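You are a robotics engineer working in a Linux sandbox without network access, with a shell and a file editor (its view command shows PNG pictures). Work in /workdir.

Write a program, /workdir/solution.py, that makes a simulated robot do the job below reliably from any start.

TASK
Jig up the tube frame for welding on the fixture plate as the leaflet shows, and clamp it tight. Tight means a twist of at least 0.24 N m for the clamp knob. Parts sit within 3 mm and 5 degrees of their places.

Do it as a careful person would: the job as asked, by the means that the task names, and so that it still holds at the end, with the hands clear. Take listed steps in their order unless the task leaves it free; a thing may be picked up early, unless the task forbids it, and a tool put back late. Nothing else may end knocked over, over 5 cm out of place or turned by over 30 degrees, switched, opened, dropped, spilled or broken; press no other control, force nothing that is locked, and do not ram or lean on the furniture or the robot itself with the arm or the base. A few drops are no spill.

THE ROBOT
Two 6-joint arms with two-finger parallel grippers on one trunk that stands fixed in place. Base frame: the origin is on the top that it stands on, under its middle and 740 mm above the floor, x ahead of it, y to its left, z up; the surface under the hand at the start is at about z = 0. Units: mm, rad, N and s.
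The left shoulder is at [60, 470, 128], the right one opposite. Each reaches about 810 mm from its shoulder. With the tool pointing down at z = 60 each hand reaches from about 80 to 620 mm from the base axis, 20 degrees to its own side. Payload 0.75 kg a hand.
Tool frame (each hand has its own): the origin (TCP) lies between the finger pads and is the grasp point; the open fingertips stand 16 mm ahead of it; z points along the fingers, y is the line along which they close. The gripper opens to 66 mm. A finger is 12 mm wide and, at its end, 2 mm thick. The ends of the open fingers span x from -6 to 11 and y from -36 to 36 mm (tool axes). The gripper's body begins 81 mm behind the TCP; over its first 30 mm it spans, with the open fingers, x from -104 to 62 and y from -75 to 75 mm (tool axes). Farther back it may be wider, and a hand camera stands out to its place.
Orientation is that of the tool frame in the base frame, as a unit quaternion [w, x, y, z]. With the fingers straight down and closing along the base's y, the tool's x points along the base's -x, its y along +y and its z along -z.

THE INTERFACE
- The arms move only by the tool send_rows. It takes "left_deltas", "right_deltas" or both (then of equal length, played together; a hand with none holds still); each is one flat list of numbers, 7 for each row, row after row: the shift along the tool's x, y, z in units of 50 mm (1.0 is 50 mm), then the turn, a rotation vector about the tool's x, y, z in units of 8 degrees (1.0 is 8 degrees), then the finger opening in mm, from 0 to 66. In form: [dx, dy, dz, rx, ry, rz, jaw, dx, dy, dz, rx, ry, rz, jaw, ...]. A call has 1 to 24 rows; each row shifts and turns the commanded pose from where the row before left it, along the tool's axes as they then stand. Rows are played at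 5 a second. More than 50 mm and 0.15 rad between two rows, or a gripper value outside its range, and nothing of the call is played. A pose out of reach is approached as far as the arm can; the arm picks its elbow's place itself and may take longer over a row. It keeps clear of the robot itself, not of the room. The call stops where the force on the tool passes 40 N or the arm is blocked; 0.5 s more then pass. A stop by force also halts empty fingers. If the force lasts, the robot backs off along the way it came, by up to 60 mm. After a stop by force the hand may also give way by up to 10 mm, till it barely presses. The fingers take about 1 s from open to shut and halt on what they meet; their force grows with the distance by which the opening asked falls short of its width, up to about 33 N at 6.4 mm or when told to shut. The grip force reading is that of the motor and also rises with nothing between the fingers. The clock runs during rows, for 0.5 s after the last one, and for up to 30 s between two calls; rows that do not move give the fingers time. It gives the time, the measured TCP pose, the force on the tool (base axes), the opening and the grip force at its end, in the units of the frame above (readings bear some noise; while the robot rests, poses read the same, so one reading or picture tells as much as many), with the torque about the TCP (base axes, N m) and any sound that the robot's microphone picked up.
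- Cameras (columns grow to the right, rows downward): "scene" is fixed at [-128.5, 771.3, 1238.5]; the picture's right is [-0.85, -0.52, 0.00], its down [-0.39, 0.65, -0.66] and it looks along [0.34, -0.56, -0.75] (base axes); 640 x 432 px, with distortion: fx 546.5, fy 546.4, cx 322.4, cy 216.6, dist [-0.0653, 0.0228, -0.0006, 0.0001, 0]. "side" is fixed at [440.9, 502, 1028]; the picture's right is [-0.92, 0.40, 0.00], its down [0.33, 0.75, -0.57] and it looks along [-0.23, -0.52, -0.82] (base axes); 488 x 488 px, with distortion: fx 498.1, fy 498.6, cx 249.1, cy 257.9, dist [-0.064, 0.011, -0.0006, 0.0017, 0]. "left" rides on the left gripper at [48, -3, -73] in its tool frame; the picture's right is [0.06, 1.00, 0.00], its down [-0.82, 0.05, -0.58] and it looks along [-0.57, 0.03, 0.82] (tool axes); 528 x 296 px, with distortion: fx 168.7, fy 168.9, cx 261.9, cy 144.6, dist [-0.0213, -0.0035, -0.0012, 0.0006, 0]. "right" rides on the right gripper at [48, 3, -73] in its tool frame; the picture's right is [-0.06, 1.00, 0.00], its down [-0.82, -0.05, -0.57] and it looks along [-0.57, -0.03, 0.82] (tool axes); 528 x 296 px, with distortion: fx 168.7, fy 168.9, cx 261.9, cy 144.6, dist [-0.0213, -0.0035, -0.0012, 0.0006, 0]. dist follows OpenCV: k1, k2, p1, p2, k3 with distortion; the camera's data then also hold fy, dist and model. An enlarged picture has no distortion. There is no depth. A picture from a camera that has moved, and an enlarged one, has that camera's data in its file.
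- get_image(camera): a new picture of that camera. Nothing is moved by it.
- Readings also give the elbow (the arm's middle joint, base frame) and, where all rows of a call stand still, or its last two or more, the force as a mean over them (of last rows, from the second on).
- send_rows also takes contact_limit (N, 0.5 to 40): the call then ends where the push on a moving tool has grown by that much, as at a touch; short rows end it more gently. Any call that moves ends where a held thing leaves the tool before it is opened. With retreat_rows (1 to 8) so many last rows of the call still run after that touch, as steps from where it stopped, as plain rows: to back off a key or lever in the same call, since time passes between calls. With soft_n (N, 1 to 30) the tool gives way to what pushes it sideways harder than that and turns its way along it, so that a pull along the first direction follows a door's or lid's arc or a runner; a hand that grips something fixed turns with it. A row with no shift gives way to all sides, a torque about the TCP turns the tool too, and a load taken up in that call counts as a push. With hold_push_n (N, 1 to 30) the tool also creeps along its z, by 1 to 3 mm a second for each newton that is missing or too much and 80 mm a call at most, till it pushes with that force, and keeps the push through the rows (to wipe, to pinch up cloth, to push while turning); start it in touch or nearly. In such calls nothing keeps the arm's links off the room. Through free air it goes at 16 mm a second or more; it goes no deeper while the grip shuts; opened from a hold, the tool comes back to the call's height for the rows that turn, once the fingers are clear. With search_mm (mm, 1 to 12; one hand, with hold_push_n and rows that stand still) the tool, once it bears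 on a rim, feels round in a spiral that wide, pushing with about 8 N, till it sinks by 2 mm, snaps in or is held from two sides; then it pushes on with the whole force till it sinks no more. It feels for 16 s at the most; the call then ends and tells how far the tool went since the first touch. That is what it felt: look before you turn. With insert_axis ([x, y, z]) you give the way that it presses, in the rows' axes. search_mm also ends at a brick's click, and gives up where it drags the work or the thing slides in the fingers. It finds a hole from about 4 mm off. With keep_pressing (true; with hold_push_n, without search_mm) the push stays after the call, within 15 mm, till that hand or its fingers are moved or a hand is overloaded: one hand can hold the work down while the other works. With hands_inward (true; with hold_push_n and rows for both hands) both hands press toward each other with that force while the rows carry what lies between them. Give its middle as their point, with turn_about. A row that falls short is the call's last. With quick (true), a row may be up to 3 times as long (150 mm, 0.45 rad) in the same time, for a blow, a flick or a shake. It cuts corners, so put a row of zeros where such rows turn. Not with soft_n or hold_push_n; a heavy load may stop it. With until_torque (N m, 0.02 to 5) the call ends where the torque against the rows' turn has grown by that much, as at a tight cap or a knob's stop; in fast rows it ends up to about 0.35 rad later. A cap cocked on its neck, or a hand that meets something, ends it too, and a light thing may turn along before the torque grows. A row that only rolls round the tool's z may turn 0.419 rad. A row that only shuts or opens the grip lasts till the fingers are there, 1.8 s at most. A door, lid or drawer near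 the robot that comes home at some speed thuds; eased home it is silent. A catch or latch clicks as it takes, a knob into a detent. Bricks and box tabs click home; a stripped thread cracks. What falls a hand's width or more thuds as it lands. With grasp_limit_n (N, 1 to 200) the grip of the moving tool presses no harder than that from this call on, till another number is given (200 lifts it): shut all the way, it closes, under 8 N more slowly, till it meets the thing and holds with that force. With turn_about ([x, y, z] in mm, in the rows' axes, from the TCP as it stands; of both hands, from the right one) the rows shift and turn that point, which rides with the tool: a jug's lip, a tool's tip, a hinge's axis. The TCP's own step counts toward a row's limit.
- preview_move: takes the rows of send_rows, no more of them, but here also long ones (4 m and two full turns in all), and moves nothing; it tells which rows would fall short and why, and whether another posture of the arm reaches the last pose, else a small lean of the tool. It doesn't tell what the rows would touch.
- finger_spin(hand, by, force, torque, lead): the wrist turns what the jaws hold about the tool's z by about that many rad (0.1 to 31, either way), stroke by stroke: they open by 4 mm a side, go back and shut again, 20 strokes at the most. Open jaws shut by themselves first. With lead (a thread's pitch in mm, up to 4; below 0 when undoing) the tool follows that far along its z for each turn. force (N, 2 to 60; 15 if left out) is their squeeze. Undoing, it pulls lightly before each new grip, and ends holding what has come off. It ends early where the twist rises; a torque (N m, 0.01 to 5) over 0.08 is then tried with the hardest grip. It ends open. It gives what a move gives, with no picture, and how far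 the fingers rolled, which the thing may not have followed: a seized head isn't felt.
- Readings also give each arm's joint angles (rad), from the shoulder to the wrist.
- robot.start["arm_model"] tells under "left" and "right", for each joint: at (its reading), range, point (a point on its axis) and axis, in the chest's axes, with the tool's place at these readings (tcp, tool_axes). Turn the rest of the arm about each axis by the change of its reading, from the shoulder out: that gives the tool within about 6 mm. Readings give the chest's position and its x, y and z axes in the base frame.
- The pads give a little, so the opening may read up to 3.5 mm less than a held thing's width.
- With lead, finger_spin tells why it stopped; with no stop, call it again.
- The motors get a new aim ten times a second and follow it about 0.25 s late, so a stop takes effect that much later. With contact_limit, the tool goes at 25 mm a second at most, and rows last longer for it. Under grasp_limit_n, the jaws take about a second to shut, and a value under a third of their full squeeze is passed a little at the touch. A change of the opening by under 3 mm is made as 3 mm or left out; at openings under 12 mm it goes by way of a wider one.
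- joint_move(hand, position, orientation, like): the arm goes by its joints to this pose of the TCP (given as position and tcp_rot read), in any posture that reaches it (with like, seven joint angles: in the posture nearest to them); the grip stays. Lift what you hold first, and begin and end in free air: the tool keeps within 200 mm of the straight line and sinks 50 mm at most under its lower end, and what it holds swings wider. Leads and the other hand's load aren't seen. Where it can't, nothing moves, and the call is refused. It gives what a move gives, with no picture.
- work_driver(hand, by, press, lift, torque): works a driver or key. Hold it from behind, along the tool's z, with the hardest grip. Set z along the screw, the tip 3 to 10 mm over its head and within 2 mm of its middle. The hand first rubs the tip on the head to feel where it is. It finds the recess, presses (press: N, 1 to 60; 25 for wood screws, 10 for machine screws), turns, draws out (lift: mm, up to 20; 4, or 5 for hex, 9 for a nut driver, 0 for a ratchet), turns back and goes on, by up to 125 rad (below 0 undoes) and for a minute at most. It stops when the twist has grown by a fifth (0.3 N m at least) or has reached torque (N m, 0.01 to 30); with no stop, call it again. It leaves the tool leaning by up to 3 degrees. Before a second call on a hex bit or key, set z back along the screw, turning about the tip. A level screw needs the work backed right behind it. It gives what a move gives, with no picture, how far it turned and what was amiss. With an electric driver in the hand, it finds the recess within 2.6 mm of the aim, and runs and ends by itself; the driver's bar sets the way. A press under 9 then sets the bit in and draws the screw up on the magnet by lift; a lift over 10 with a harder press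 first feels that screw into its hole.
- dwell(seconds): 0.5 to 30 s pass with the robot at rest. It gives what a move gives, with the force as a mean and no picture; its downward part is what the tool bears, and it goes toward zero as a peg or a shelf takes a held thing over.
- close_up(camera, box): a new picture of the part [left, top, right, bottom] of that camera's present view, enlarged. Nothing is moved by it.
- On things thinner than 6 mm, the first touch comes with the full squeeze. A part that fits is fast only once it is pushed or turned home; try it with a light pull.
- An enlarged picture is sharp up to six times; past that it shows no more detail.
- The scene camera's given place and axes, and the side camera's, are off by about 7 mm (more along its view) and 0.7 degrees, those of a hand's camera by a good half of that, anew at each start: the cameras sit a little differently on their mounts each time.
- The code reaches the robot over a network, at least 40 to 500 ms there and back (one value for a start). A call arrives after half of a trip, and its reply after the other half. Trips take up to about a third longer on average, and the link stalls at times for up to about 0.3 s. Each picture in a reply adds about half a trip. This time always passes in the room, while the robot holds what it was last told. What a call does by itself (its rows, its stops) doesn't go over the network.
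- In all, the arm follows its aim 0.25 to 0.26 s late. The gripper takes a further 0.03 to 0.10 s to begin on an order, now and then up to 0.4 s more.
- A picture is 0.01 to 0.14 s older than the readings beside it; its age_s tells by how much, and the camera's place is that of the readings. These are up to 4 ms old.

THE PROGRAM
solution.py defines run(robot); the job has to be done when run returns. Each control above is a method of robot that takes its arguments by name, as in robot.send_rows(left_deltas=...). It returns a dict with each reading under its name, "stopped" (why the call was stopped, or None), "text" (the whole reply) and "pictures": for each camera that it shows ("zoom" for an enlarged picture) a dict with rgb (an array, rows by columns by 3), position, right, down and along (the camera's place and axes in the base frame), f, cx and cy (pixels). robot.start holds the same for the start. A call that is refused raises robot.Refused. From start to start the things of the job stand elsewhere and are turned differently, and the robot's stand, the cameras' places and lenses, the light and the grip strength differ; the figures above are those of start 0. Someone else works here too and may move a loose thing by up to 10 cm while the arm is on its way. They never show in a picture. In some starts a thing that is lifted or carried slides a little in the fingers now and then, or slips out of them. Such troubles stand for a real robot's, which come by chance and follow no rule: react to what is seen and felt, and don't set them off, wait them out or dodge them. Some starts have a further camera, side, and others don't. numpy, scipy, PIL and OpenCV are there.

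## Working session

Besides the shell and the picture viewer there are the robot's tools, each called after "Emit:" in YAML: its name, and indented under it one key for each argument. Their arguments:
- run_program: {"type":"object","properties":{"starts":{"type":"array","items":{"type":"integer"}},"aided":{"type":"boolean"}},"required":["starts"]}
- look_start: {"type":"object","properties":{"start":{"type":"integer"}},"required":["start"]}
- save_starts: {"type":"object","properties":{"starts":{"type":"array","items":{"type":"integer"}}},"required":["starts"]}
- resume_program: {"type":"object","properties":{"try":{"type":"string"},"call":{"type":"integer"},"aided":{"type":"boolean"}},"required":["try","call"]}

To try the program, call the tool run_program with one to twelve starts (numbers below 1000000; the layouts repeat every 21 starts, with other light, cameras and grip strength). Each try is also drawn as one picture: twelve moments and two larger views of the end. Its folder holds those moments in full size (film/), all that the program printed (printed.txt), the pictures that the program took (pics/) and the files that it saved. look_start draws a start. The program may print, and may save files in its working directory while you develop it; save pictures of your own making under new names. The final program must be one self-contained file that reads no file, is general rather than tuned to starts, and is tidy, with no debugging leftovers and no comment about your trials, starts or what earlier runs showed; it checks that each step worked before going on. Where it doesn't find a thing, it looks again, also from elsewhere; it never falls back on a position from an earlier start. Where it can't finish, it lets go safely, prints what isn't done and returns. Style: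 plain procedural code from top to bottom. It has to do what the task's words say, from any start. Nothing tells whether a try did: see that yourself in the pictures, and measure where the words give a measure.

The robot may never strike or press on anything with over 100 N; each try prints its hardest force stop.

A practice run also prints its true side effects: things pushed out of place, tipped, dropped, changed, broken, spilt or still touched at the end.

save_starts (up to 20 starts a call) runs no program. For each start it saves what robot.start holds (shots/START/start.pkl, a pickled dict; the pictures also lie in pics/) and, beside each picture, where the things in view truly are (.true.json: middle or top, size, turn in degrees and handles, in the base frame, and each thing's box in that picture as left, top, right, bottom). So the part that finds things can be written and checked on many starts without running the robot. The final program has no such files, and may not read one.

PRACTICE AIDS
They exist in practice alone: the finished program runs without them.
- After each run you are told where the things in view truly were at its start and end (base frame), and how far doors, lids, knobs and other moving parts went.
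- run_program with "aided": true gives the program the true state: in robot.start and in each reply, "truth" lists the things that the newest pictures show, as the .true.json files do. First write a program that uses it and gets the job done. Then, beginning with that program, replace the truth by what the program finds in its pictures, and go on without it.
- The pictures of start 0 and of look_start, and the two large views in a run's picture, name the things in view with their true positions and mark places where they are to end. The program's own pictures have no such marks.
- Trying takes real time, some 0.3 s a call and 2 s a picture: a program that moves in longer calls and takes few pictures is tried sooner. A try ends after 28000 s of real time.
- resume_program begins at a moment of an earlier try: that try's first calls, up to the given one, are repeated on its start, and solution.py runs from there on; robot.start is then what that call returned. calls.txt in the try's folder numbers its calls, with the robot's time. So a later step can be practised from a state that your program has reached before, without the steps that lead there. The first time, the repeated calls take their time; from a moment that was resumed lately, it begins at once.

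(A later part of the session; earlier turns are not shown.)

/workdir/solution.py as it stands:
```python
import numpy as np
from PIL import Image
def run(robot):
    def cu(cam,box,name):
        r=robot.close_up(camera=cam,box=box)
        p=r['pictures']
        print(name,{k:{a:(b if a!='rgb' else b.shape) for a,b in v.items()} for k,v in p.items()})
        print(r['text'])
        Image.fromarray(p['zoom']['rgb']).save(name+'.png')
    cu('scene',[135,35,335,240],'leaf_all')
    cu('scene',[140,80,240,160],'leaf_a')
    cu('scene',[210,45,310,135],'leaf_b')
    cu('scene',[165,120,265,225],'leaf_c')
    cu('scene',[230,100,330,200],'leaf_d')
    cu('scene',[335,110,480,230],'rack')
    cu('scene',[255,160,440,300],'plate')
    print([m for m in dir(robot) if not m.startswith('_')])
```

View /workdir/v/leaf.png

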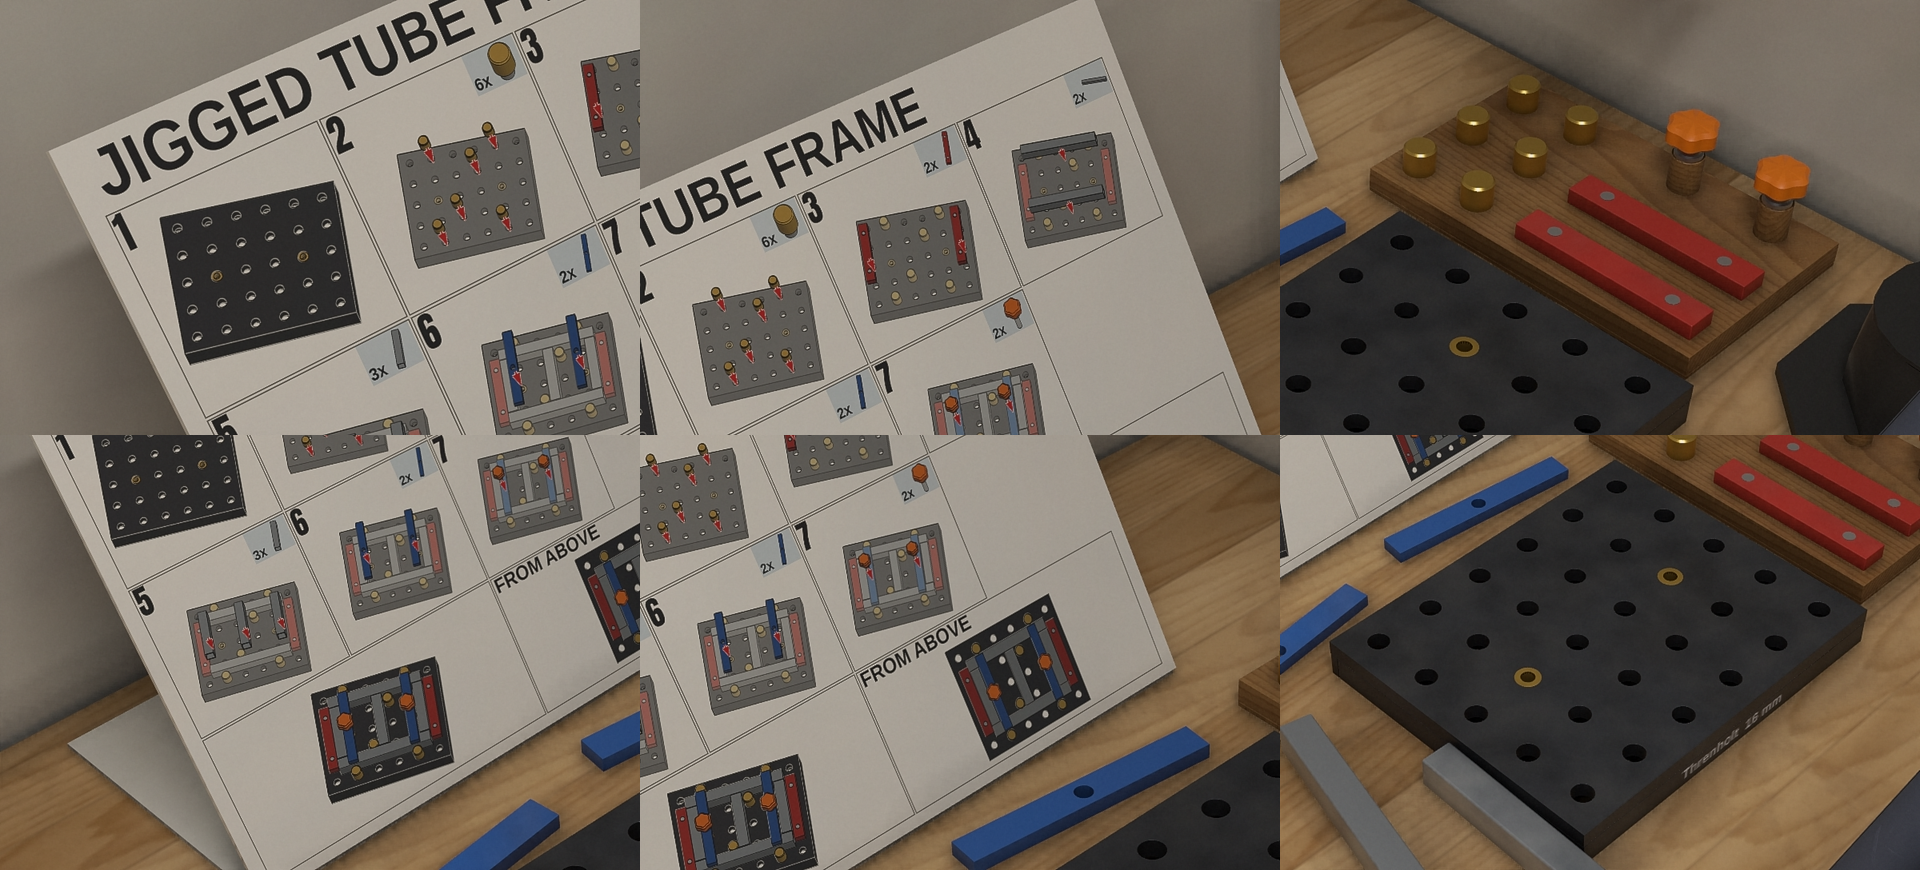

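View /workdir/runs/002_start2/film.png

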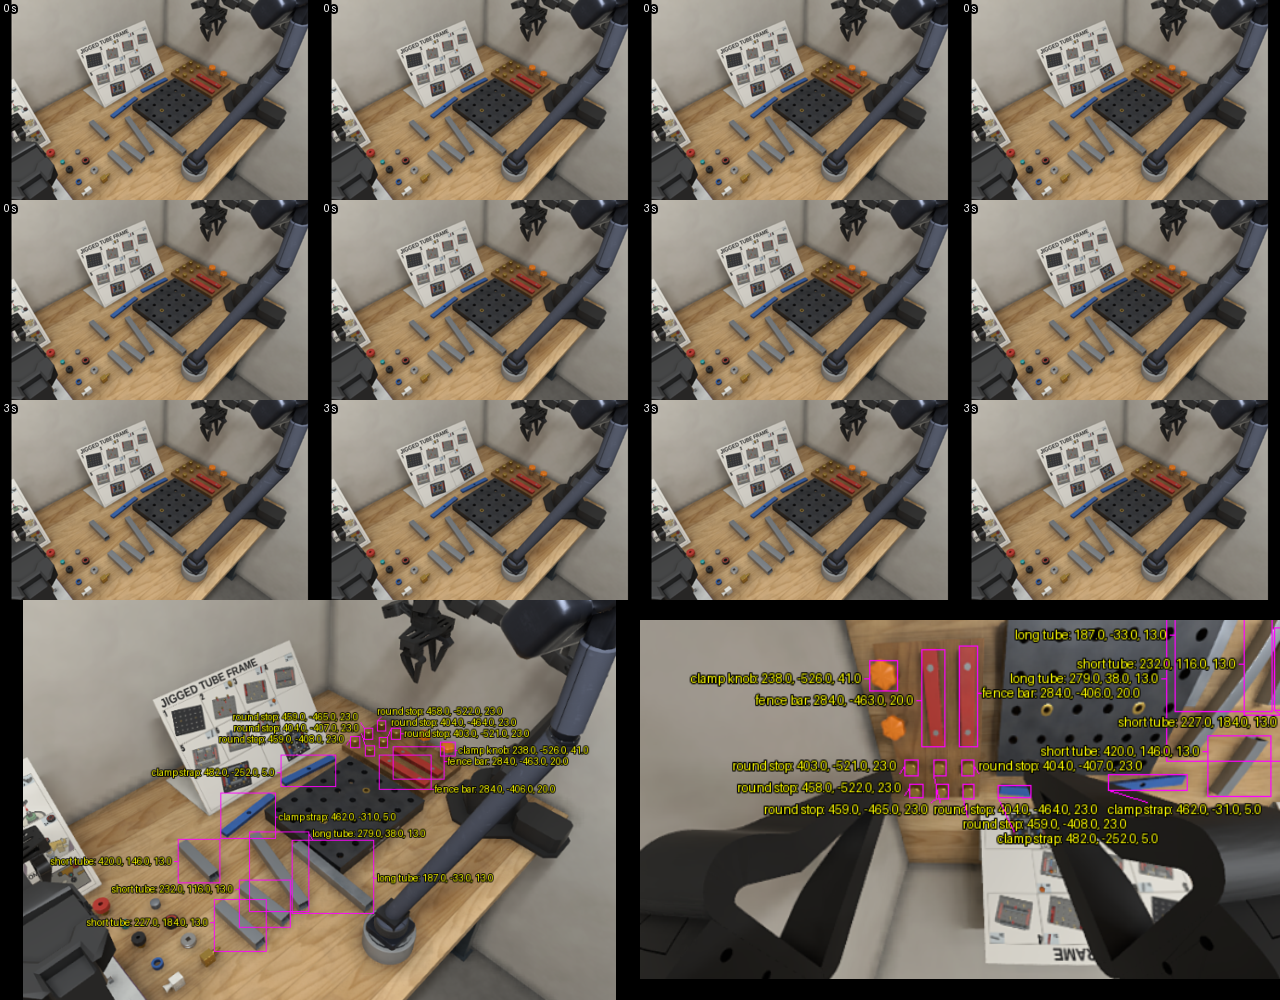

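```bash
cd /workdir; cat > lib0.py <<'E'
import numpy as np, time
from PIL import Image
from scipy.spatial.transform import Rotation as Rot
def qR(q): return Rot.from_quat([q[1],q[2],q[3],q[0]]).as_matrix()
def Rq(R):
    q=Rot.from_matrix(R).as_quat(); return [float(q[3]),float(q[0]),float(q[1]),float(q[2])]
DOWN=np.diag([-1.,1,-1])
def Rz(d): return Rot.from_euler('z',d,degrees=True).as_matrix()
def Ry(d): return Rot.from_euler('y',d,degrees=True).as_matrix()
def Rx(d): return Rot.from_euler('x',d,degrees=True).as_matrix()
def rows_to(p0,R0,p1,R1,jaw,step=40,rstep=0.13,n=None):
    rv=Rot.from_matrix(R0.T@R1).as_rotvec()
    if n is None: n=int(max(1,np.ceil(np.linalg.norm(p1-p0)/step),np.ceil(np.linalg.norm(rv)/rstep)))
    out=[];R=R0
    for i in range(n):
        d=R.T@(p1-p0)/n
        out.append(list(d/50)+list(np.degrees(rv/n)/8)+[jaw])
        R=R@Rot.from_rotvec(rv/n).as_matrix()
    return out
def flat(rows): return [float(x) for r in rows for x in r]
E
cat lib0.py > solution.py; cat >> solution.py <<'E'
def run(robot):
    s=robot.start
    p=np.array(s['right_position']);R=qR(s['right_tcp_rot'])
    p1=np.array([330,-120,230.]);R1=Ry(-20)@DOWN
    t=time.time()
    r=robot.send_rows(right_deltas=flat(rows_to(p,R,p1,R1,66)))
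    print(time.time()-t,r['text'],r.keys(),r['pictures'].keys())
    r=robot.dwell(seconds=1)
    print(r['text'],r.keys())
    r=robot.get_image(camera='right')
    print(r['text'],r.keys())
    Image.fromarray(r['pictures']['right']['rgb']).save('r.png')
    def cu(cam,box,name):
        r=robot.close_up(camera=cam,box=box)
        p=r['pictures']
        print(name,{k:{a:(b if a!='rgb' else b.shape) for a,b in v.items()} for k,v in p.items()})
        Image.fromarray(p['zoom']['rgb']).save(name+'.png')
    cu('right',[164,20,364,160],'all')
    print(robot.preview_move(right_deltas=[0,0,1,0,0,0,66]))
E
```

```text
(no output)
```

Emit:
run_program:
  starts: [2]

```text
start 2: the program ran to its end; ended at 5 s after 5 calls; force stops 0; side effects: none; picture: runs/003_start2/film.png
truly, at the start (base frame, mm): round stop middle [404.0, -407.0, 23.0], turned -90.0 degrees; round stop middle [404.0, -464.0, 23.0], turned -90.0 degrees; round stop middle [403.0, -521.0, 23.0], turned -90.0 degrees; round stop middle [459.0, -408.0, 23.0], turned -90.0 degrees; round stop middle [459.0, -465.0, 23.0], turned -90.0 degrees; round stop middle [458.0, -522.0, 23.0], turned -90.0 degrees; fence bar middle [284.0, -406.0, 20.0], turned -90.0 degrees; fence bar middle [284.0, -463.0, 20.0], turned -90.0 degrees; long tube middle [187.0, -33.0, 13.0], turned -2.0 degrees; long tube middle [279.0, 38.0, 13.0], turned -13.0 degrees; short tube middle [232.0, 116.0, 13.0], turned 4.0 degrees; short tube middle [420.0, 146.0, 13.0], turned -1.0 degrees; short tube middle [227.0, 184.0, 13.0], turned 2.0 degrees; clamp strap middle [462.0, -31.0, 5.0], turned -83.0 degrees; clamp strap middle [482.0, -252.0, 5.0], turned -96.0 degrees; clamp knob middle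 [238.0, -526.0, 41.0], turned -90.0 degrees
truly, at the end (base frame, mm): round stop middle [404.0, -407.0, 23.0], turned -90.0 degrees; round stop middle [404.0, -464.0, 23.0], turned -90.0 degrees; round stop middle [403.0, -521.0, 23.0], turned -90.0 degrees; round stop middle [459.0, -408.0, 23.0], turned -90.0 degrees; round stop middle [459.0, -465.0, 23.0], turned -90.0 degrees; round stop middle [458.0, -522.0, 23.0], turned -90.0 degrees; fence bar middle [284.0, -406.0, 20.0], turned -90.0 degrees; fence bar middle [284.0, -463.0, 20.0], turned -90.0 degrees; long tube middle [187.0, -33.0, 13.0], turned -2.0 degrees; long tube middle [279.0, 38.0, 13.0], turned -13.0 degrees; short tube middle [232.0, 116.0, 13.0], turned 4.0 degrees; short tube middle [420.0, 146.0, 13.0], turned -1.0 degrees; short tube middle [227.0, 184.0, 13.0], turned 2.0 degrees; clamp strap middle [462.0, -31.0, 5.0], turned -83.0 degrees; clamp strap middle [482.0, -252.0, 5.0], turned -96.0 degrees; clamp knob middle [238.0, -526.0, 41.0], turned -90.0 degrees
right_position: [329.8, -123.5, 229.0]
right_tcp_rot: [0.171, 0.001, 0.985, -0.006]
right_force: [-4.2, -7.8, -3.2]
right_moment: [-0.17, 0.15, -0.05]
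right_finger_gap: 66.0
right_finger_force: 0.1
right_joint angles: [1.045, 0.148, 0.0, 1.419, -0.305, 1.415, 1.068]
right_elbow: [112.0, -381.0, 416.1]
right joints allow a turn about the tool's z of: [1.92, -4.014]
chest position: [0.0, -0.1, 127.9]
chest axes: [[1.0, 0.0, 0.0], [0.0, 1.0, 0.0], [0.0, 0.0, 1.0]] dict_keys(['stopped', 'text', 'time', 'left_position', 'left_tcp_rot', 'left_force', 'left_moment', 'left_finger_gap', 'left_finger_force', 'left_joint angles', 'left_elbow', 'right_position', 'right_tcp_rot', 'right_force', 'right_moment', 'right_finger_gap', 'right_finger_force', 'right_joint angles', 'right_elbow', "right joints allow a turn about the tool's z of", 'chest position', 'chest axes', 'pictures']) dict_keys([])
time: 4.1
left_position: [395.6, 470.6, 204.0]
left_tcp_rot: [-0.006, 0.0, 1.0, -0.001]
left_force: [-4.8, 0.5, -2.7]
left_mean force: [-3.92, 0.74, -2.84]
left_moment: [0.01, -0.24, -0.04]
left_finger_gap: 66.0
left_finger_force: 0.0
left_joint angles: [-0.002, -0.066, 0.0, 1.73, 0.002, 1.492, -0.003]
left_elbow: [98.9, 470.1, 431.0]
right_position: [330.0, -123.1, 229.3]
right_tcp_rot: [0.171, 0.001, 0.985, -0.005]
right_force: [-4.1, -7.2, -1.4]
right_mean force: [-3.68, -7.49, -2.69]
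right_moment: [-0.19, 0.21, -0.05]
right_finger_gap: 66.0
right_finger_force: 0.1
right_joint angles: [1.045, 0.148, 0.0, 1.417, -0.305, 1.414, 1.068]
right_elbow: [112.0, -381.0, 416.1]
chest position: [0.0, -0.1, 127.9]
chest axes: [[1.0, 0.0, 0.0], [0.0, 1.0, 0.0], [0.0, 0.0, 1.0]] dict_keys(['stopped', 'text', 'time', 'left_position', 'left_tcp_rot', 'left_force', 'left_mean force', 'left_moment', 'left_finger_gap', 'left_finger_force', 'left_joint angles', 'left_elbow', 'right_position', 'right_tcp_rot', 'right_force', 'right_mean force', 'right_moment', 'right_finger_gap', 'right_finger_force', 'right_joint angles', 'right_elbow', 'chest position', 'chest axes', 'pictures'])
taken dict_keys(['stopped', 'text', 'taken', 'pictures'])
all {'zoom': {'position': array([ 259.3, -119.9,  281.8]), 'right': array([0.058 , 0.9983, 0.0105]), 'down': array([ 0.5743, -0.0419,  0.8175]), 'along': array([ 0.8166, -0.0414, -0.5757]), 'f': 350.7, 'cx': 259.7, 'cy': 263.7, 'age_s': 0.041, 'rgb': (296, 528, 3)}}
{'stopped': None, 'text': 'every row is in reach', 'every row is in reach': '', 'pictures': {}}
```

```bash
cd /workdir; cat > tile.py <<'E'
import sys
from PIL import Image, ImageDraw
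def tile(files,out,cols=3,scale=1.0,label=True):
    ims=[Image.open(f).convert('RGB') for f in files]
    if scale!=1: ims=[i.resize((int(i.width*scale),int(i.height*scale)),Image.LANCZOS) for i in ims]
    w=max(i.width for i in ims);h=max(i.height for i in ims)
    rows=(len(ims)+cols-1)//cols
    W=Image.new('RGB',(w*min(cols,len(ims)),h*rows))
    d=ImageDraw.Draw(W)
    for k,i in enumerate(ims):
        W.paste(i,((k%cols)*w,(k//cols)*h))
        if label: d.text(((k%cols)*w+3,(k//cols)*h+3),files[k].split('/')[-1],fill=(255,255,0))
    W.save(out)
if __name__=='__main__':
    tile(sys.argv[4:],sys.argv[1],int(sys.argv[2]),float(sys.argv[3]))
E
python3 tile.py v/a.png 2 1.5 runs/003_start2/{r,all}.png; head -20 runs/003_start2/printed.txt
```

```text
1.6928560733795166 time: 2.5
left_position: [395.7, 470.7, 203.7]
left_tcp_rot: [-0.006, 0.0, 1.0, -0.001]
left_force: [-2.3, 0.5, -1.9]
left_moment: [0.0, -0.26, -0.02]
left_finger_gap: 66.0
left_finger_force: 0.0
left_joint angles: [-0.002, -0.066, 0.0, 1.73, 0.002, 1.491, -0.003]
left_elbow: [98.9, 470.1, 431.0]
right_position: [329.8, -123.5, 229.0]
right_tcp_rot: [0.171, 0.001, 0.985, -0.006]
right_force: [-4.2, -7.8, -3.2]
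right_moment: [-0.17, 0.15, -0.05]
right_finger_gap: 66.0
right_finger_force: 0.1
right_joint angles: [1.045, 0.148, 0.0, 1.419, -0.305, 1.415, 1.068]
right_elbow: [112.0, -381.0, 416.1]
right joints allow a turn about the tool's z of: [1.92, -4.014]
chest position: [0.0, -0.1, 127.9]
chest axes: [[1.0, 0.0, 0.0], [0.0, 1.0, 0.0], [0.0, 0.0, 1.0]] dict_keys(['stopped', 'text', 'time', 'left_position', 'left_tcp_rot', 'left_force', 'left_moment', 'left_finger_gap', 'left_finger_force', 'left_joint angles', 'left_elbow', 'right_position', 'right_tcp_rot', 'right_force', 'right_moment', 'right_finger_gap', 'right_finger_force', 'right_joint angles', 'right_elbow', "right joints allow a turn about the tool's z of", 'chest position', 'chest axes', 'pictures']) dict_keys([])
```

View /workdir/v/a.png

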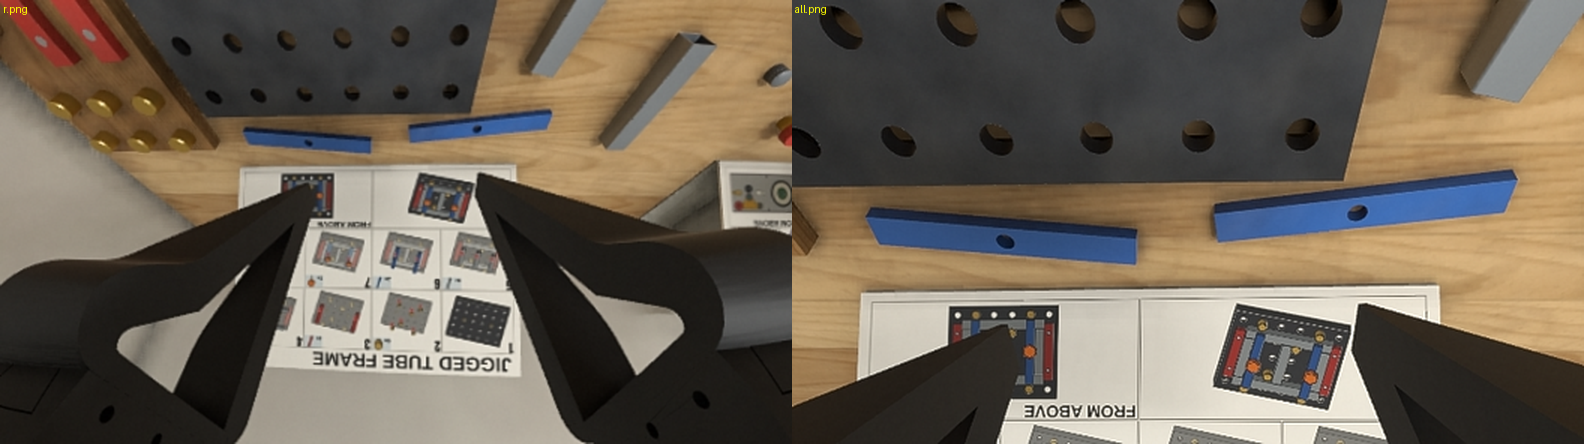

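```bash
cd /workdir; cat lib0.py > solution.py; cat >> solution.py <<'E'
def run(robot):
    s=robot.start
    p=np.array(s['right_position']);R=qR(s['right_tcp_rot'])
    p1=np.array([440,-150,230.]);R1=Ry(-50)@DOWN
    r=robot.send_rows(right_deltas=flat(rows_to(p,R,p1,R1,66)))
    r=robot.dwell(seconds=1)
    r=robot.get_image(camera='right')
    Image.fromarray(r['pictures']['right']['rgb']).save('r.png')
    def cu(cam,box,name):
        r=robot.close_up(camera=cam,box=box)
        p=r['pictures']
        Image.fromarray(p['zoom']['rgb']).save(name+'.png')
        np.save(name+'.npy',p['zoom'])
    k=0
    for y in range(0,170,42):
        for x in range(130,380,75):
            cu('right',[x,y,x+88,y+49],f'z{k:02d}');k+=1
E
```

```text
(no output)
```

Emit:
run_program:
  starts: [2]

```text
start 2: the program ran to its end; ended at 12 s after 23 calls; force stops 0; side effects: none; picture: runs/004_start2/film.png
truly, at the start (base frame, mm): round stop middle [404.0, -407.0, 23.0], turned -90.0 degrees; round stop middle [404.0, -464.0, 23.0], turned -90.0 degrees; round stop middle [403.0, -521.0, 23.0], turned -90.0 degrees; round stop middle [459.0, -408.0, 23.0], turned -90.0 degrees; round stop middle [459.0, -465.0, 23.0], turned -90.0 degrees; round stop middle [458.0, -522.0, 23.0], turned -90.0 degrees; fence bar middle [284.0, -406.0, 20.0], turned -90.0 degrees; fence bar middle [284.0, -463.0, 20.0], turned -90.0 degrees; long tube middle [187.0, -33.0, 13.0], turned -2.0 degrees; long tube middle [279.0, 38.0, 13.0], turned -13.0 degrees; short tube middle [232.0, 116.0, 13.0], turned 4.0 degrees; short tube middle [420.0, 146.0, 13.0], turned -1.0 degrees; short tube middle [227.0, 184.0, 13.0], turned 2.0 degrees; clamp strap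 middle [462.0, -31.0, 5.0], turned -83.0 degrees; clamp strap middle [482.0, -252.0, 5.0], turned -96.0 degrees; clamp knob middle [238.0, -526.0, 41.0], turned -90.0 degrees
truly, at the end (base frame, mm): round stop middle [404.0, -407.0, 23.0], turned -90.0 degrees; round stop middle [404.0, -464.0, 23.0], turned -90.0 degrees; round stop middle [403.0, -521.0, 23.0], turned -90.0 degrees; round stop middle [459.0, -408.0, 23.0], turned -90.0 degrees; round stop middle [459.0, -465.0, 23.0], turned -90.0 degrees; round stop middle [458.0, -522.0, 23.0], turned -90.0 degrees; fence bar middle [284.0, -406.0, 20.0], turned -90.0 degrees; fence bar middle [284.0, -463.0, 20.0], turned -90.0 degrees; long tube middle [187.0, -33.0, 13.0], turned -2.0 degrees; long tube middle [279.0, 38.0, 13.0], turned -13.0 degrees; short tube middle [232.0, 116.0, 13.0], turned 4.0 degrees; short tube middle [420.0, 146.0, 13.0], turned -1.0 degrees; short tube middle [227.0, 184.0, 13.0], turned 2.0 degrees; clamp strap middle [462.0, -31.0, 5.0], turned -83.0 degrees; clamp strap middle [482.0, -252.0, 5.0], turned -96.0 degrees; clamp knob middle [238.0, -526.0, 41.0], turned -90.0 degrees
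```

```bash
cd /workdir; cat > stitch.py <<'E'
import numpy as np, cv2, glob
fs=sorted(glob.glob('runs/004_start2/z*.npy'))
ps=[np.load(f,allow_pickle=True).item() for f in fs]
print([(p['f'],p['cx'],p['cy']) for p in ps])
F=1000;W=np.zeros((1400,2000,3),np.uint8)
for p in ps:
    s=F/p['f']
    M=np.array([[s,0,1000-s*p['cx']],[0,s,900-s*p['cy']]])
    im=cv2.warpAffine(p['rgb'],M,(2000,1400),flags=cv2.INTER_CUBIC)
    m=cv2.warpAffine(np.ones(p['rgb'].shape[:2],np.uint8),M,(2000,1400),flags=cv2.INTER_NEAREST)
    m=cv2.erode(m,np.ones((5,5)))
    W[m>0]=im[m>0]
cv2.imwrite('v/a.png',W[::-1,::-1,::-1])
E
python3 stitch.py
```

```text
[(934.0, 766.1, 828.4), (976.9, 340.7, 852.2), (958.0, -96.8, 841.5), (891.1, -491.6, 806.3), (974.8, 782.6, 605.9), (1002.3, 341.7, 614.5), (989.9, -105.5, 610.6), (937.4, -521.3, 593.6), (984.9, 784.7, 361.4), (1008.7, 341.9, 364.2), (999.7, -107.5, 363.2), (951.9, -528.7, 356.7), (987.3, 785.4, 111.9), (1010.0, 341.7, 112.2), (1001.0, -107.7, 112.1), (956.5, -531.2, 112.2), (978.9, 783.1, -134.8), (1004.8, 341.9, -139.0), (996.0, -107.1, -137.8), (944.0, -524.3, -129.1)]
```

View /workdir/v/a.png

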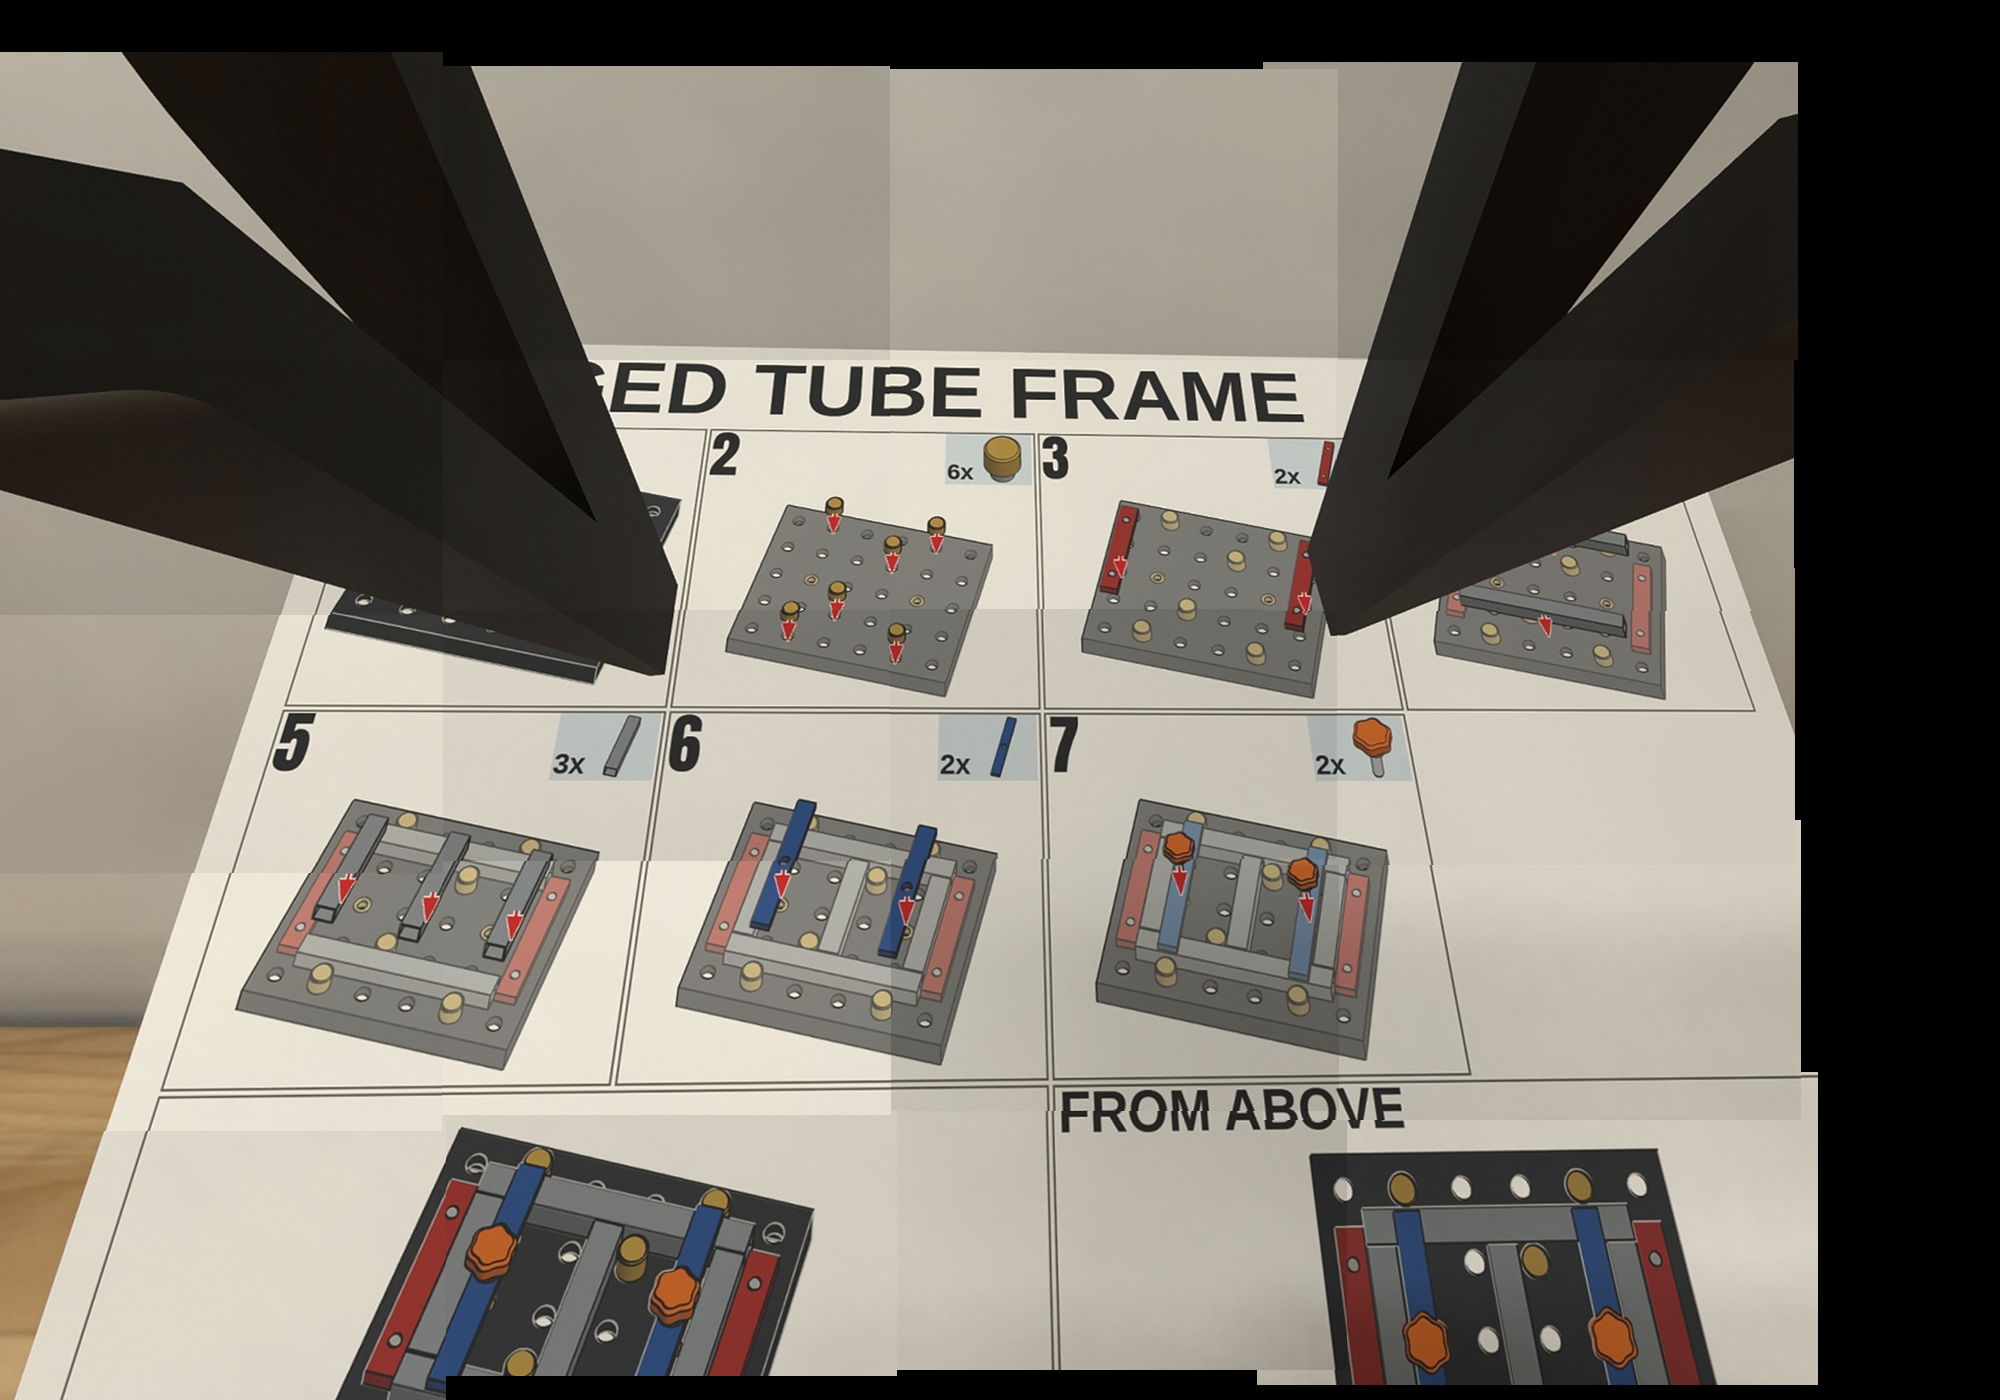

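```bash
cd /workdir
python3 -c "
import json,glob,pickle,numpy as np
for s in range(20):
    T={}
    for f in glob.glob(f'shots/{s}/pics/*.true.json'):
        for t in json.load(open(f))['things']:
            T[(t['name'],tuple(t['centre']))]=t
    st=pickle.load(open(f'shots/{s}/start.pkl','rb'))
    def g(n): return ' '.join('(%d,%d,%d)'%(t['centre'][0],t['centre'][1],t['yaw']) for k,t in T.items() if k[0]==n)
    print(s,'L',np.round(st['left_position']),'R',np.round(st['right_position']),list(st['pictures']),'f',st['pictures']['right']['f'],st['pictures']['right']['rgb'].shape)
    print('   F',g('fence bar'),'K',g('clamp knob'),'LT',g('long tube'),'ST',g('short tube'),'S',g('clamp strap'))
"
```

```text
0 L [396. 471. 261.] R [ 308. -479.  266.] ['scene', 'right', 'left', 'side'] f 168.7 (296, 528, 3)
   F (299,-421,-91) (298,-478,-91) K (251,-540,-91) LT (295,-5,0) (223,57,-2) ST (238,118,-3) (391,150,33) (166,172,6) S (453,-17,-79) (466,-264,-99)
1 L [396. 470. 204.] R [ 278. -313.  325.] ['scene', 'right', 'left', 'side'] f 168.7 (296, 528, 3)
   F (288,-408,-82) (296,-464,-82) K (260,-533,-82) LT (303,2,0) (290,56,-3) ST (150,113,2) (432,149,-21) (234,188,-12) S (465,-32,-83) (490,-219,-86)
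2 L [396. 471. 204.] R [ 271. -407.  322.] ['scene', 'right', 'left', 'side'] f 168.7 (296, 528, 3)
   F (284,-406,-90) (284,-463,-90) K (238,-526,-90) LT (187,-33,-2) (279,38,-13) ST (232,116,4) (420,146,-1) (227,184,2) S (462,-31,-83) (482,-252,-96)
3 L [397. 470. 269.] R [ 316. -436.  272.] ['scene', 'right', 'left', 'side'] f 168.7 (296, 528, 3)
   F (254,-403,-88) (256,-460,-88) K (212,-524,-88) LT (289,-3,1) (286,58,-3) ST (207,113,3) (408,136,22) (276,206,3) S (444,-21,-94) (479,-271,-92)
4 L [291.  -5. 222.] R [ 286. -306.  304.] ['scene', 'right', 'left', 'side'] f 168.7 (296, 528, 3)
   F (295,-426,-87) (298,-483,-87) K (257,-549,-87) LT (270,-11,2) (278,50,3) ST (232,105,-3) (383,138,31) (172,162,8) S (481,-42,-89) (467,-234,-98)
5 L [396. 470. 204.] R [ 341. -419.  329.] ['scene', 'right', 'left', 'side'] f 168.7 (296, 528, 3)
   F (289,-423,-88) (291,-480,-88) K (248,-545,-88) LT (288,-15,2) (278,48,7) ST (192,114,-5) (505,81,3) (346,169,6) S (438,-48,-88) (473,-240,-100)
6 L [396. 470. 242.] R [ 278. -403.  247.] ['scene', 'right', 'left', 'side'] f 168.7 (296, 528, 3)
   F (304,-434,-90) (304,-491,-90) K (259,-554,-90) LT (309,0,-4) (309,54,0) ST (228,104,-4) (421,134,-2) (160,172,1) S (452,-44,-89) (471,-238,-79)
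7 L [396. 470. 205.] R [ 303. -361.  336.] ['scene', 'right', 'left', 'side'] f 168.7 (296, 528, 3)
   F (275,-402,-89) (277,-459,-89) K (233,-523,-89) LT (246,-14,1) (282,36,-2) ST (255,98,-10) (472,121,-14) (181,193,4) S (486,-27,-86) (481,-245,-98)
8 L [396. 470. 250.] R [ 314. -456.  256.] ['scene', 'right', 'left', 'side'] f 168.7 (296, 528, 3)
   F (265,-417,-93) (262,-474,-93) K (214,-535,-93) LT (187,-11,6) (242,45,-2) ST (197,115,5) (403,121,-26) (320,211,-8) S (459,-52,-82) (468,-264,-84)
9 L [290.  -2. 219.] R [ 350. -395.  299.] ['scene', 'right', 'left', 'side'] f 168.7 (296, 528, 3)
   F (301,-415,-90) (300,-472,-90) K (255,-535,-90) LT (222,-13,-4) (282,52,4) ST (241,114,2) (383,141,-1) (224,185,13) S (465,-42,-90) (474,-286,-95)
10 L [397. 470. 279.] R [ 307. -415.  284.] ['scene', 'right', 'left', 'side'] f 168.7 (296, 528, 3)
   F (264,-399,-95) (259,-456,-95) K (209,-515,-95) LT (320,8,-1) (279,55,1) ST (233,101,-1) (416,132,12) (148,147,4) S (487,-30,-84) (464,-224,-106)
11 L [396. 470. 205.] R [ 305. -347.  352.] ['scene', 'right', 'left', 'side'] f 168.7 (296, 528, 3)
   F (301,-405,-90) (301,-462,-90) K (256,-525,-90) LT (283,4,2) (299,56,3) ST (153,113,-1) (323,117,0) (252,207,-1) S (472,-31,-84) (475,-230,-90)
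12 L [396. 470. 242.] R [ 364. -426.  246.] ['scene', 'right', 'left', 'side'] f 168.7 (296, 528, 3)
   F (268,-397,-88) (270,-454,-88) K (226,-518,-88) LT (286,-9,5) (297,55,-2) ST (250,104,4) (416,137,-12) (317,214,6) S (474,-44,-84) (466,-254,-88)
13 L [290.  -5. 219.] R [ 325. -340.  316.] ['scene', 'right', 'left', 'side'] f 168.7 (296, 528, 3)
   F (273,-420,-81) (282,-476,-81) K (248,-545,-81) LT (181,-20,11) (293,57,4) ST (258,112,-4) (490,90,-4) (328,178,-5) S (467,-45,-77) (479,-248,-85)
14 L [396. 471. 205.] R [ 281. -384.  325.] ['scene', 'right', 'left', 'side'] f 168.7 (296, 528, 3)
   F (292,-420,-89) (294,-477,-89) K (250,-541,-89) LT (225,-3,-4) (287,54,2) ST (217,120,-1) (402,139,-29) (224,196,-6) S (486,-59,-80) (479,-258,-101)
15 L [396. 470. 204.] R [ 272. -414.  351.] ['scene', 'right', 'left', 'side'] f 168.7 (296, 528, 3)
   F (255,-409,-94) (251,-466,-94) K (201,-526,-94) LT (278,-4,7) (280,61,-1) ST (222,121,1) (389,133,27) (169,176,2) S (475,-49,-81) (495,-296,-89)
16 L [396. 470. 250.] R [ 310. -470.  255.] ['scene', 'right', 'left', 'side'] f 168.7 (296, 528, 3)
   F (299,-413,-85) (304,-470,-85) K (265,-537,-85) LT (213,-13,8) (287,51,-1) ST (204,114,-6) (421,135,-19) (175,174,2) S (494,-39,-86) (497,-243,-93)
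17 L [396. 469. 205.] R [ 352. -440.  332.] ['scene', 'right', 'left', 'side'] f 168.7 (296, 528, 3)
   F (278,-407,-88) (280,-464,-88) K (237,-529,-88) LT (304,-11,-2) (275,54,-2) ST (213,114,3) (496,77,-13) (342,210,-22) S (458,-49,-90) (481,-273,-85)
18 L [396. 470. 279.] R [ 348. -413.  285.] ['scene', 'right', 'left', 'side'] f 168.7 (296, 528, 3)
   F (299,-423,-92) (297,-480,-92) K (250,-541,-92) LT (250,-1,1) (313,48,2) ST (155,109,6) (401,135,-1) (210,200,12) S (454,-37,-89) (480,-251,-98)
19 L [395. 470. 204.] R [ 305. -447.  312.] ['scene', 'right', 'left', 'side'] f 168.7 (296, 528, 3)
   F (257,-406,-87) (260,-463,-87) K (217,-528,-87) LT (295,-5,0) (270,49,6) ST (232,111,-8) (454,138,27) (342,213,4) S (456,-24,-87) (474,-214,-90)
```

```bash
cd /workdir; python3 tile.py v/a.png 4 0.9 shots/{0,1,2,3,4,5,6,7,8,9,10,11,12,13,14,15,16,17,18,19}/pics/000_right.png
```

```text
(no output)
```

View /workdir/v/a.png

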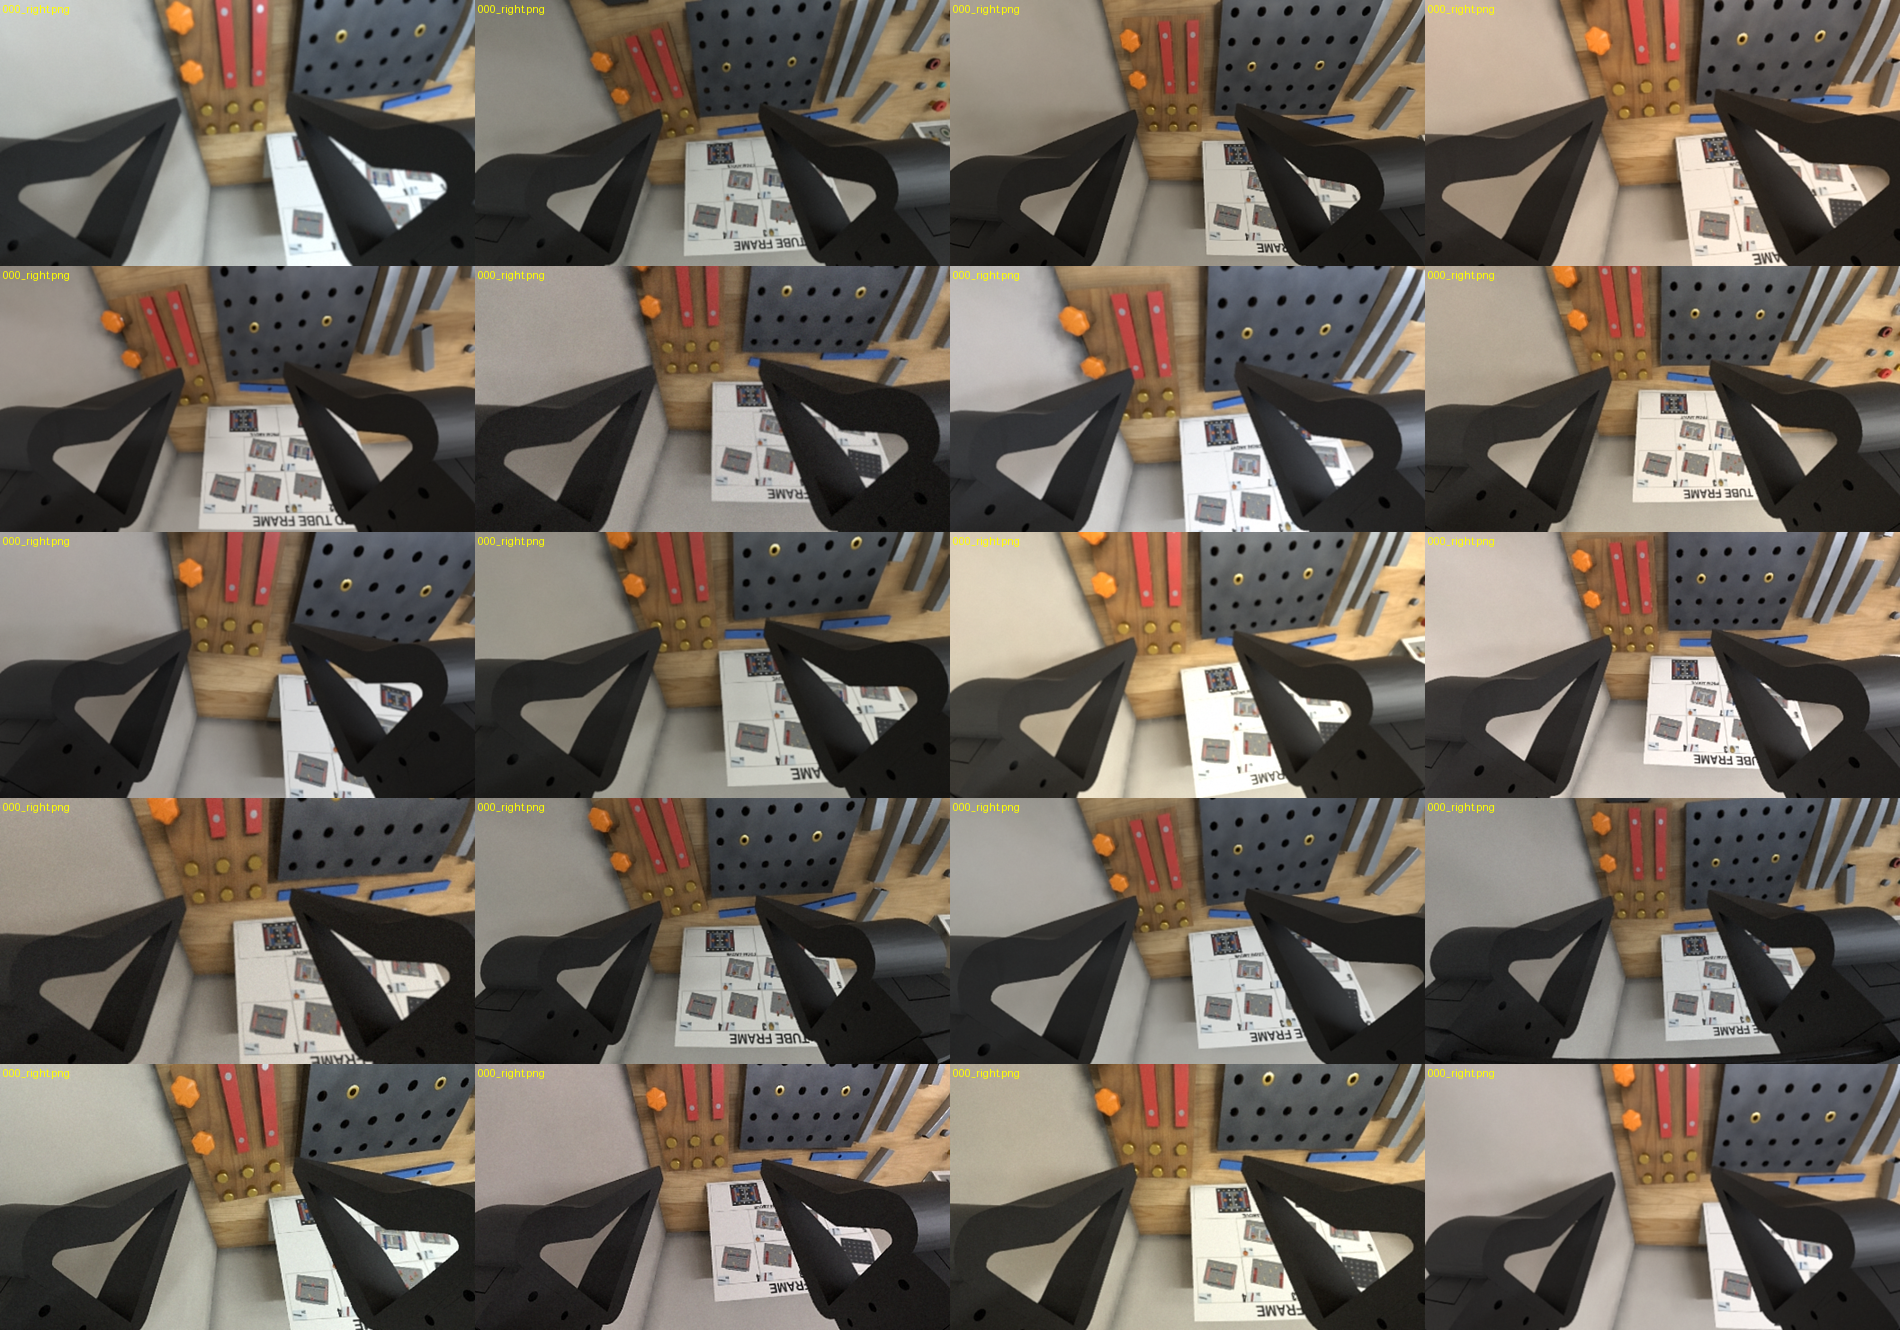

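```bash
cd /workdir; cat lib0.py > solution.py; cat >> solution.py <<'E'
import pickle
def run(robot):
    s=robot.start
    st={'p':np.array(s['right_position']),'R':qR(s['right_tcp_rot'])}
    log=[]
    def go(p1,R1,jaw=66,pic=True,zoom=None,**k):
        p1=np.array(p1,float)
        t=time.time()
        r=robot.send_rows(right_deltas=flat(rows_to(st['p'],st['R'],p1,R1,jaw,**k)))
        st['p'],st['R']=p1,R1
        r2=robot.dwell(seconds=0.5)
        e={'cmd':(p1,R1),'r0':r,'r':r2}
        t1=time.time()
        if pic:
            e['pic']=robot.get_image(camera='right')['pictures']['right']
        if zoom:
            e['zoom']=robot.close_up(camera='right',box=zoom)['pictures']['zoom']
        log.append(e)
        print(np.round(p1,1),np.round(np.array(r['right_position'])-p1,1),np.round(np.array(r2['right_position'])-p1,1),np.round(np.degrees(Rot.from_matrix(qR(r2['right_tcp_rot'])@R1.T).as_rotvec()),2),r2['right_mean force'],r['stopped'],round(t1-t,1),round(time.time()-t1,1))
    go([220,-215,280],DOWN)
    go([220,-215,180],DOWN)
    go([220,-215,90],DOWN,zoom=[132,0,396,148])
    go([290,-215,90],DOWN,zoom=[132,0,396,148])
    go([290,-140,90],DOWN)
    go([290,-215,90],DOWN)
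    go([290,-290,90],DOWN)
    go([290,-215,90],DOWN)
    go([360,-215,90],DOWN)
    go([290,-215,90],DOWN)
    go([290,-215,150],DOWN)
    go([290,-215,90],DOWN)
    for a in (30,0,-30,-60,-90,0,60,90):
        go([290,-215,90],Rz(a)@DOWN)
    go([290,-215,90],DOWN)
    for M in (Ry(10),Ry(0),Ry(-10),Ry(0),Rx(10),Ry(0),Rx(-10),Ry(0)):
        go([290,-215,90],M@DOWN)
    for d in (1,2,3,4,5,6,5,4,3,2,1,0,-1,-2):
        go([290,-215+d,90],DOWN)
    for d in (1,2,3,4,5,6,5,4,3,2,1,0,-1,-2):
        go([290+d,-217,90],DOWN)
    for d in (2,4,6,4,2,0,-2,-4):
        go([288,-217,90+d],DOWN)
    for j in (50,36,24,12,0):
        go([288,-217,86],DOWN,jaw=j,n=5,zoom=[176,70,352,170])
    pickle.dump({'start':s,'log':log},open('log.pkl','wb'))
E
```

```text
(no output)
```

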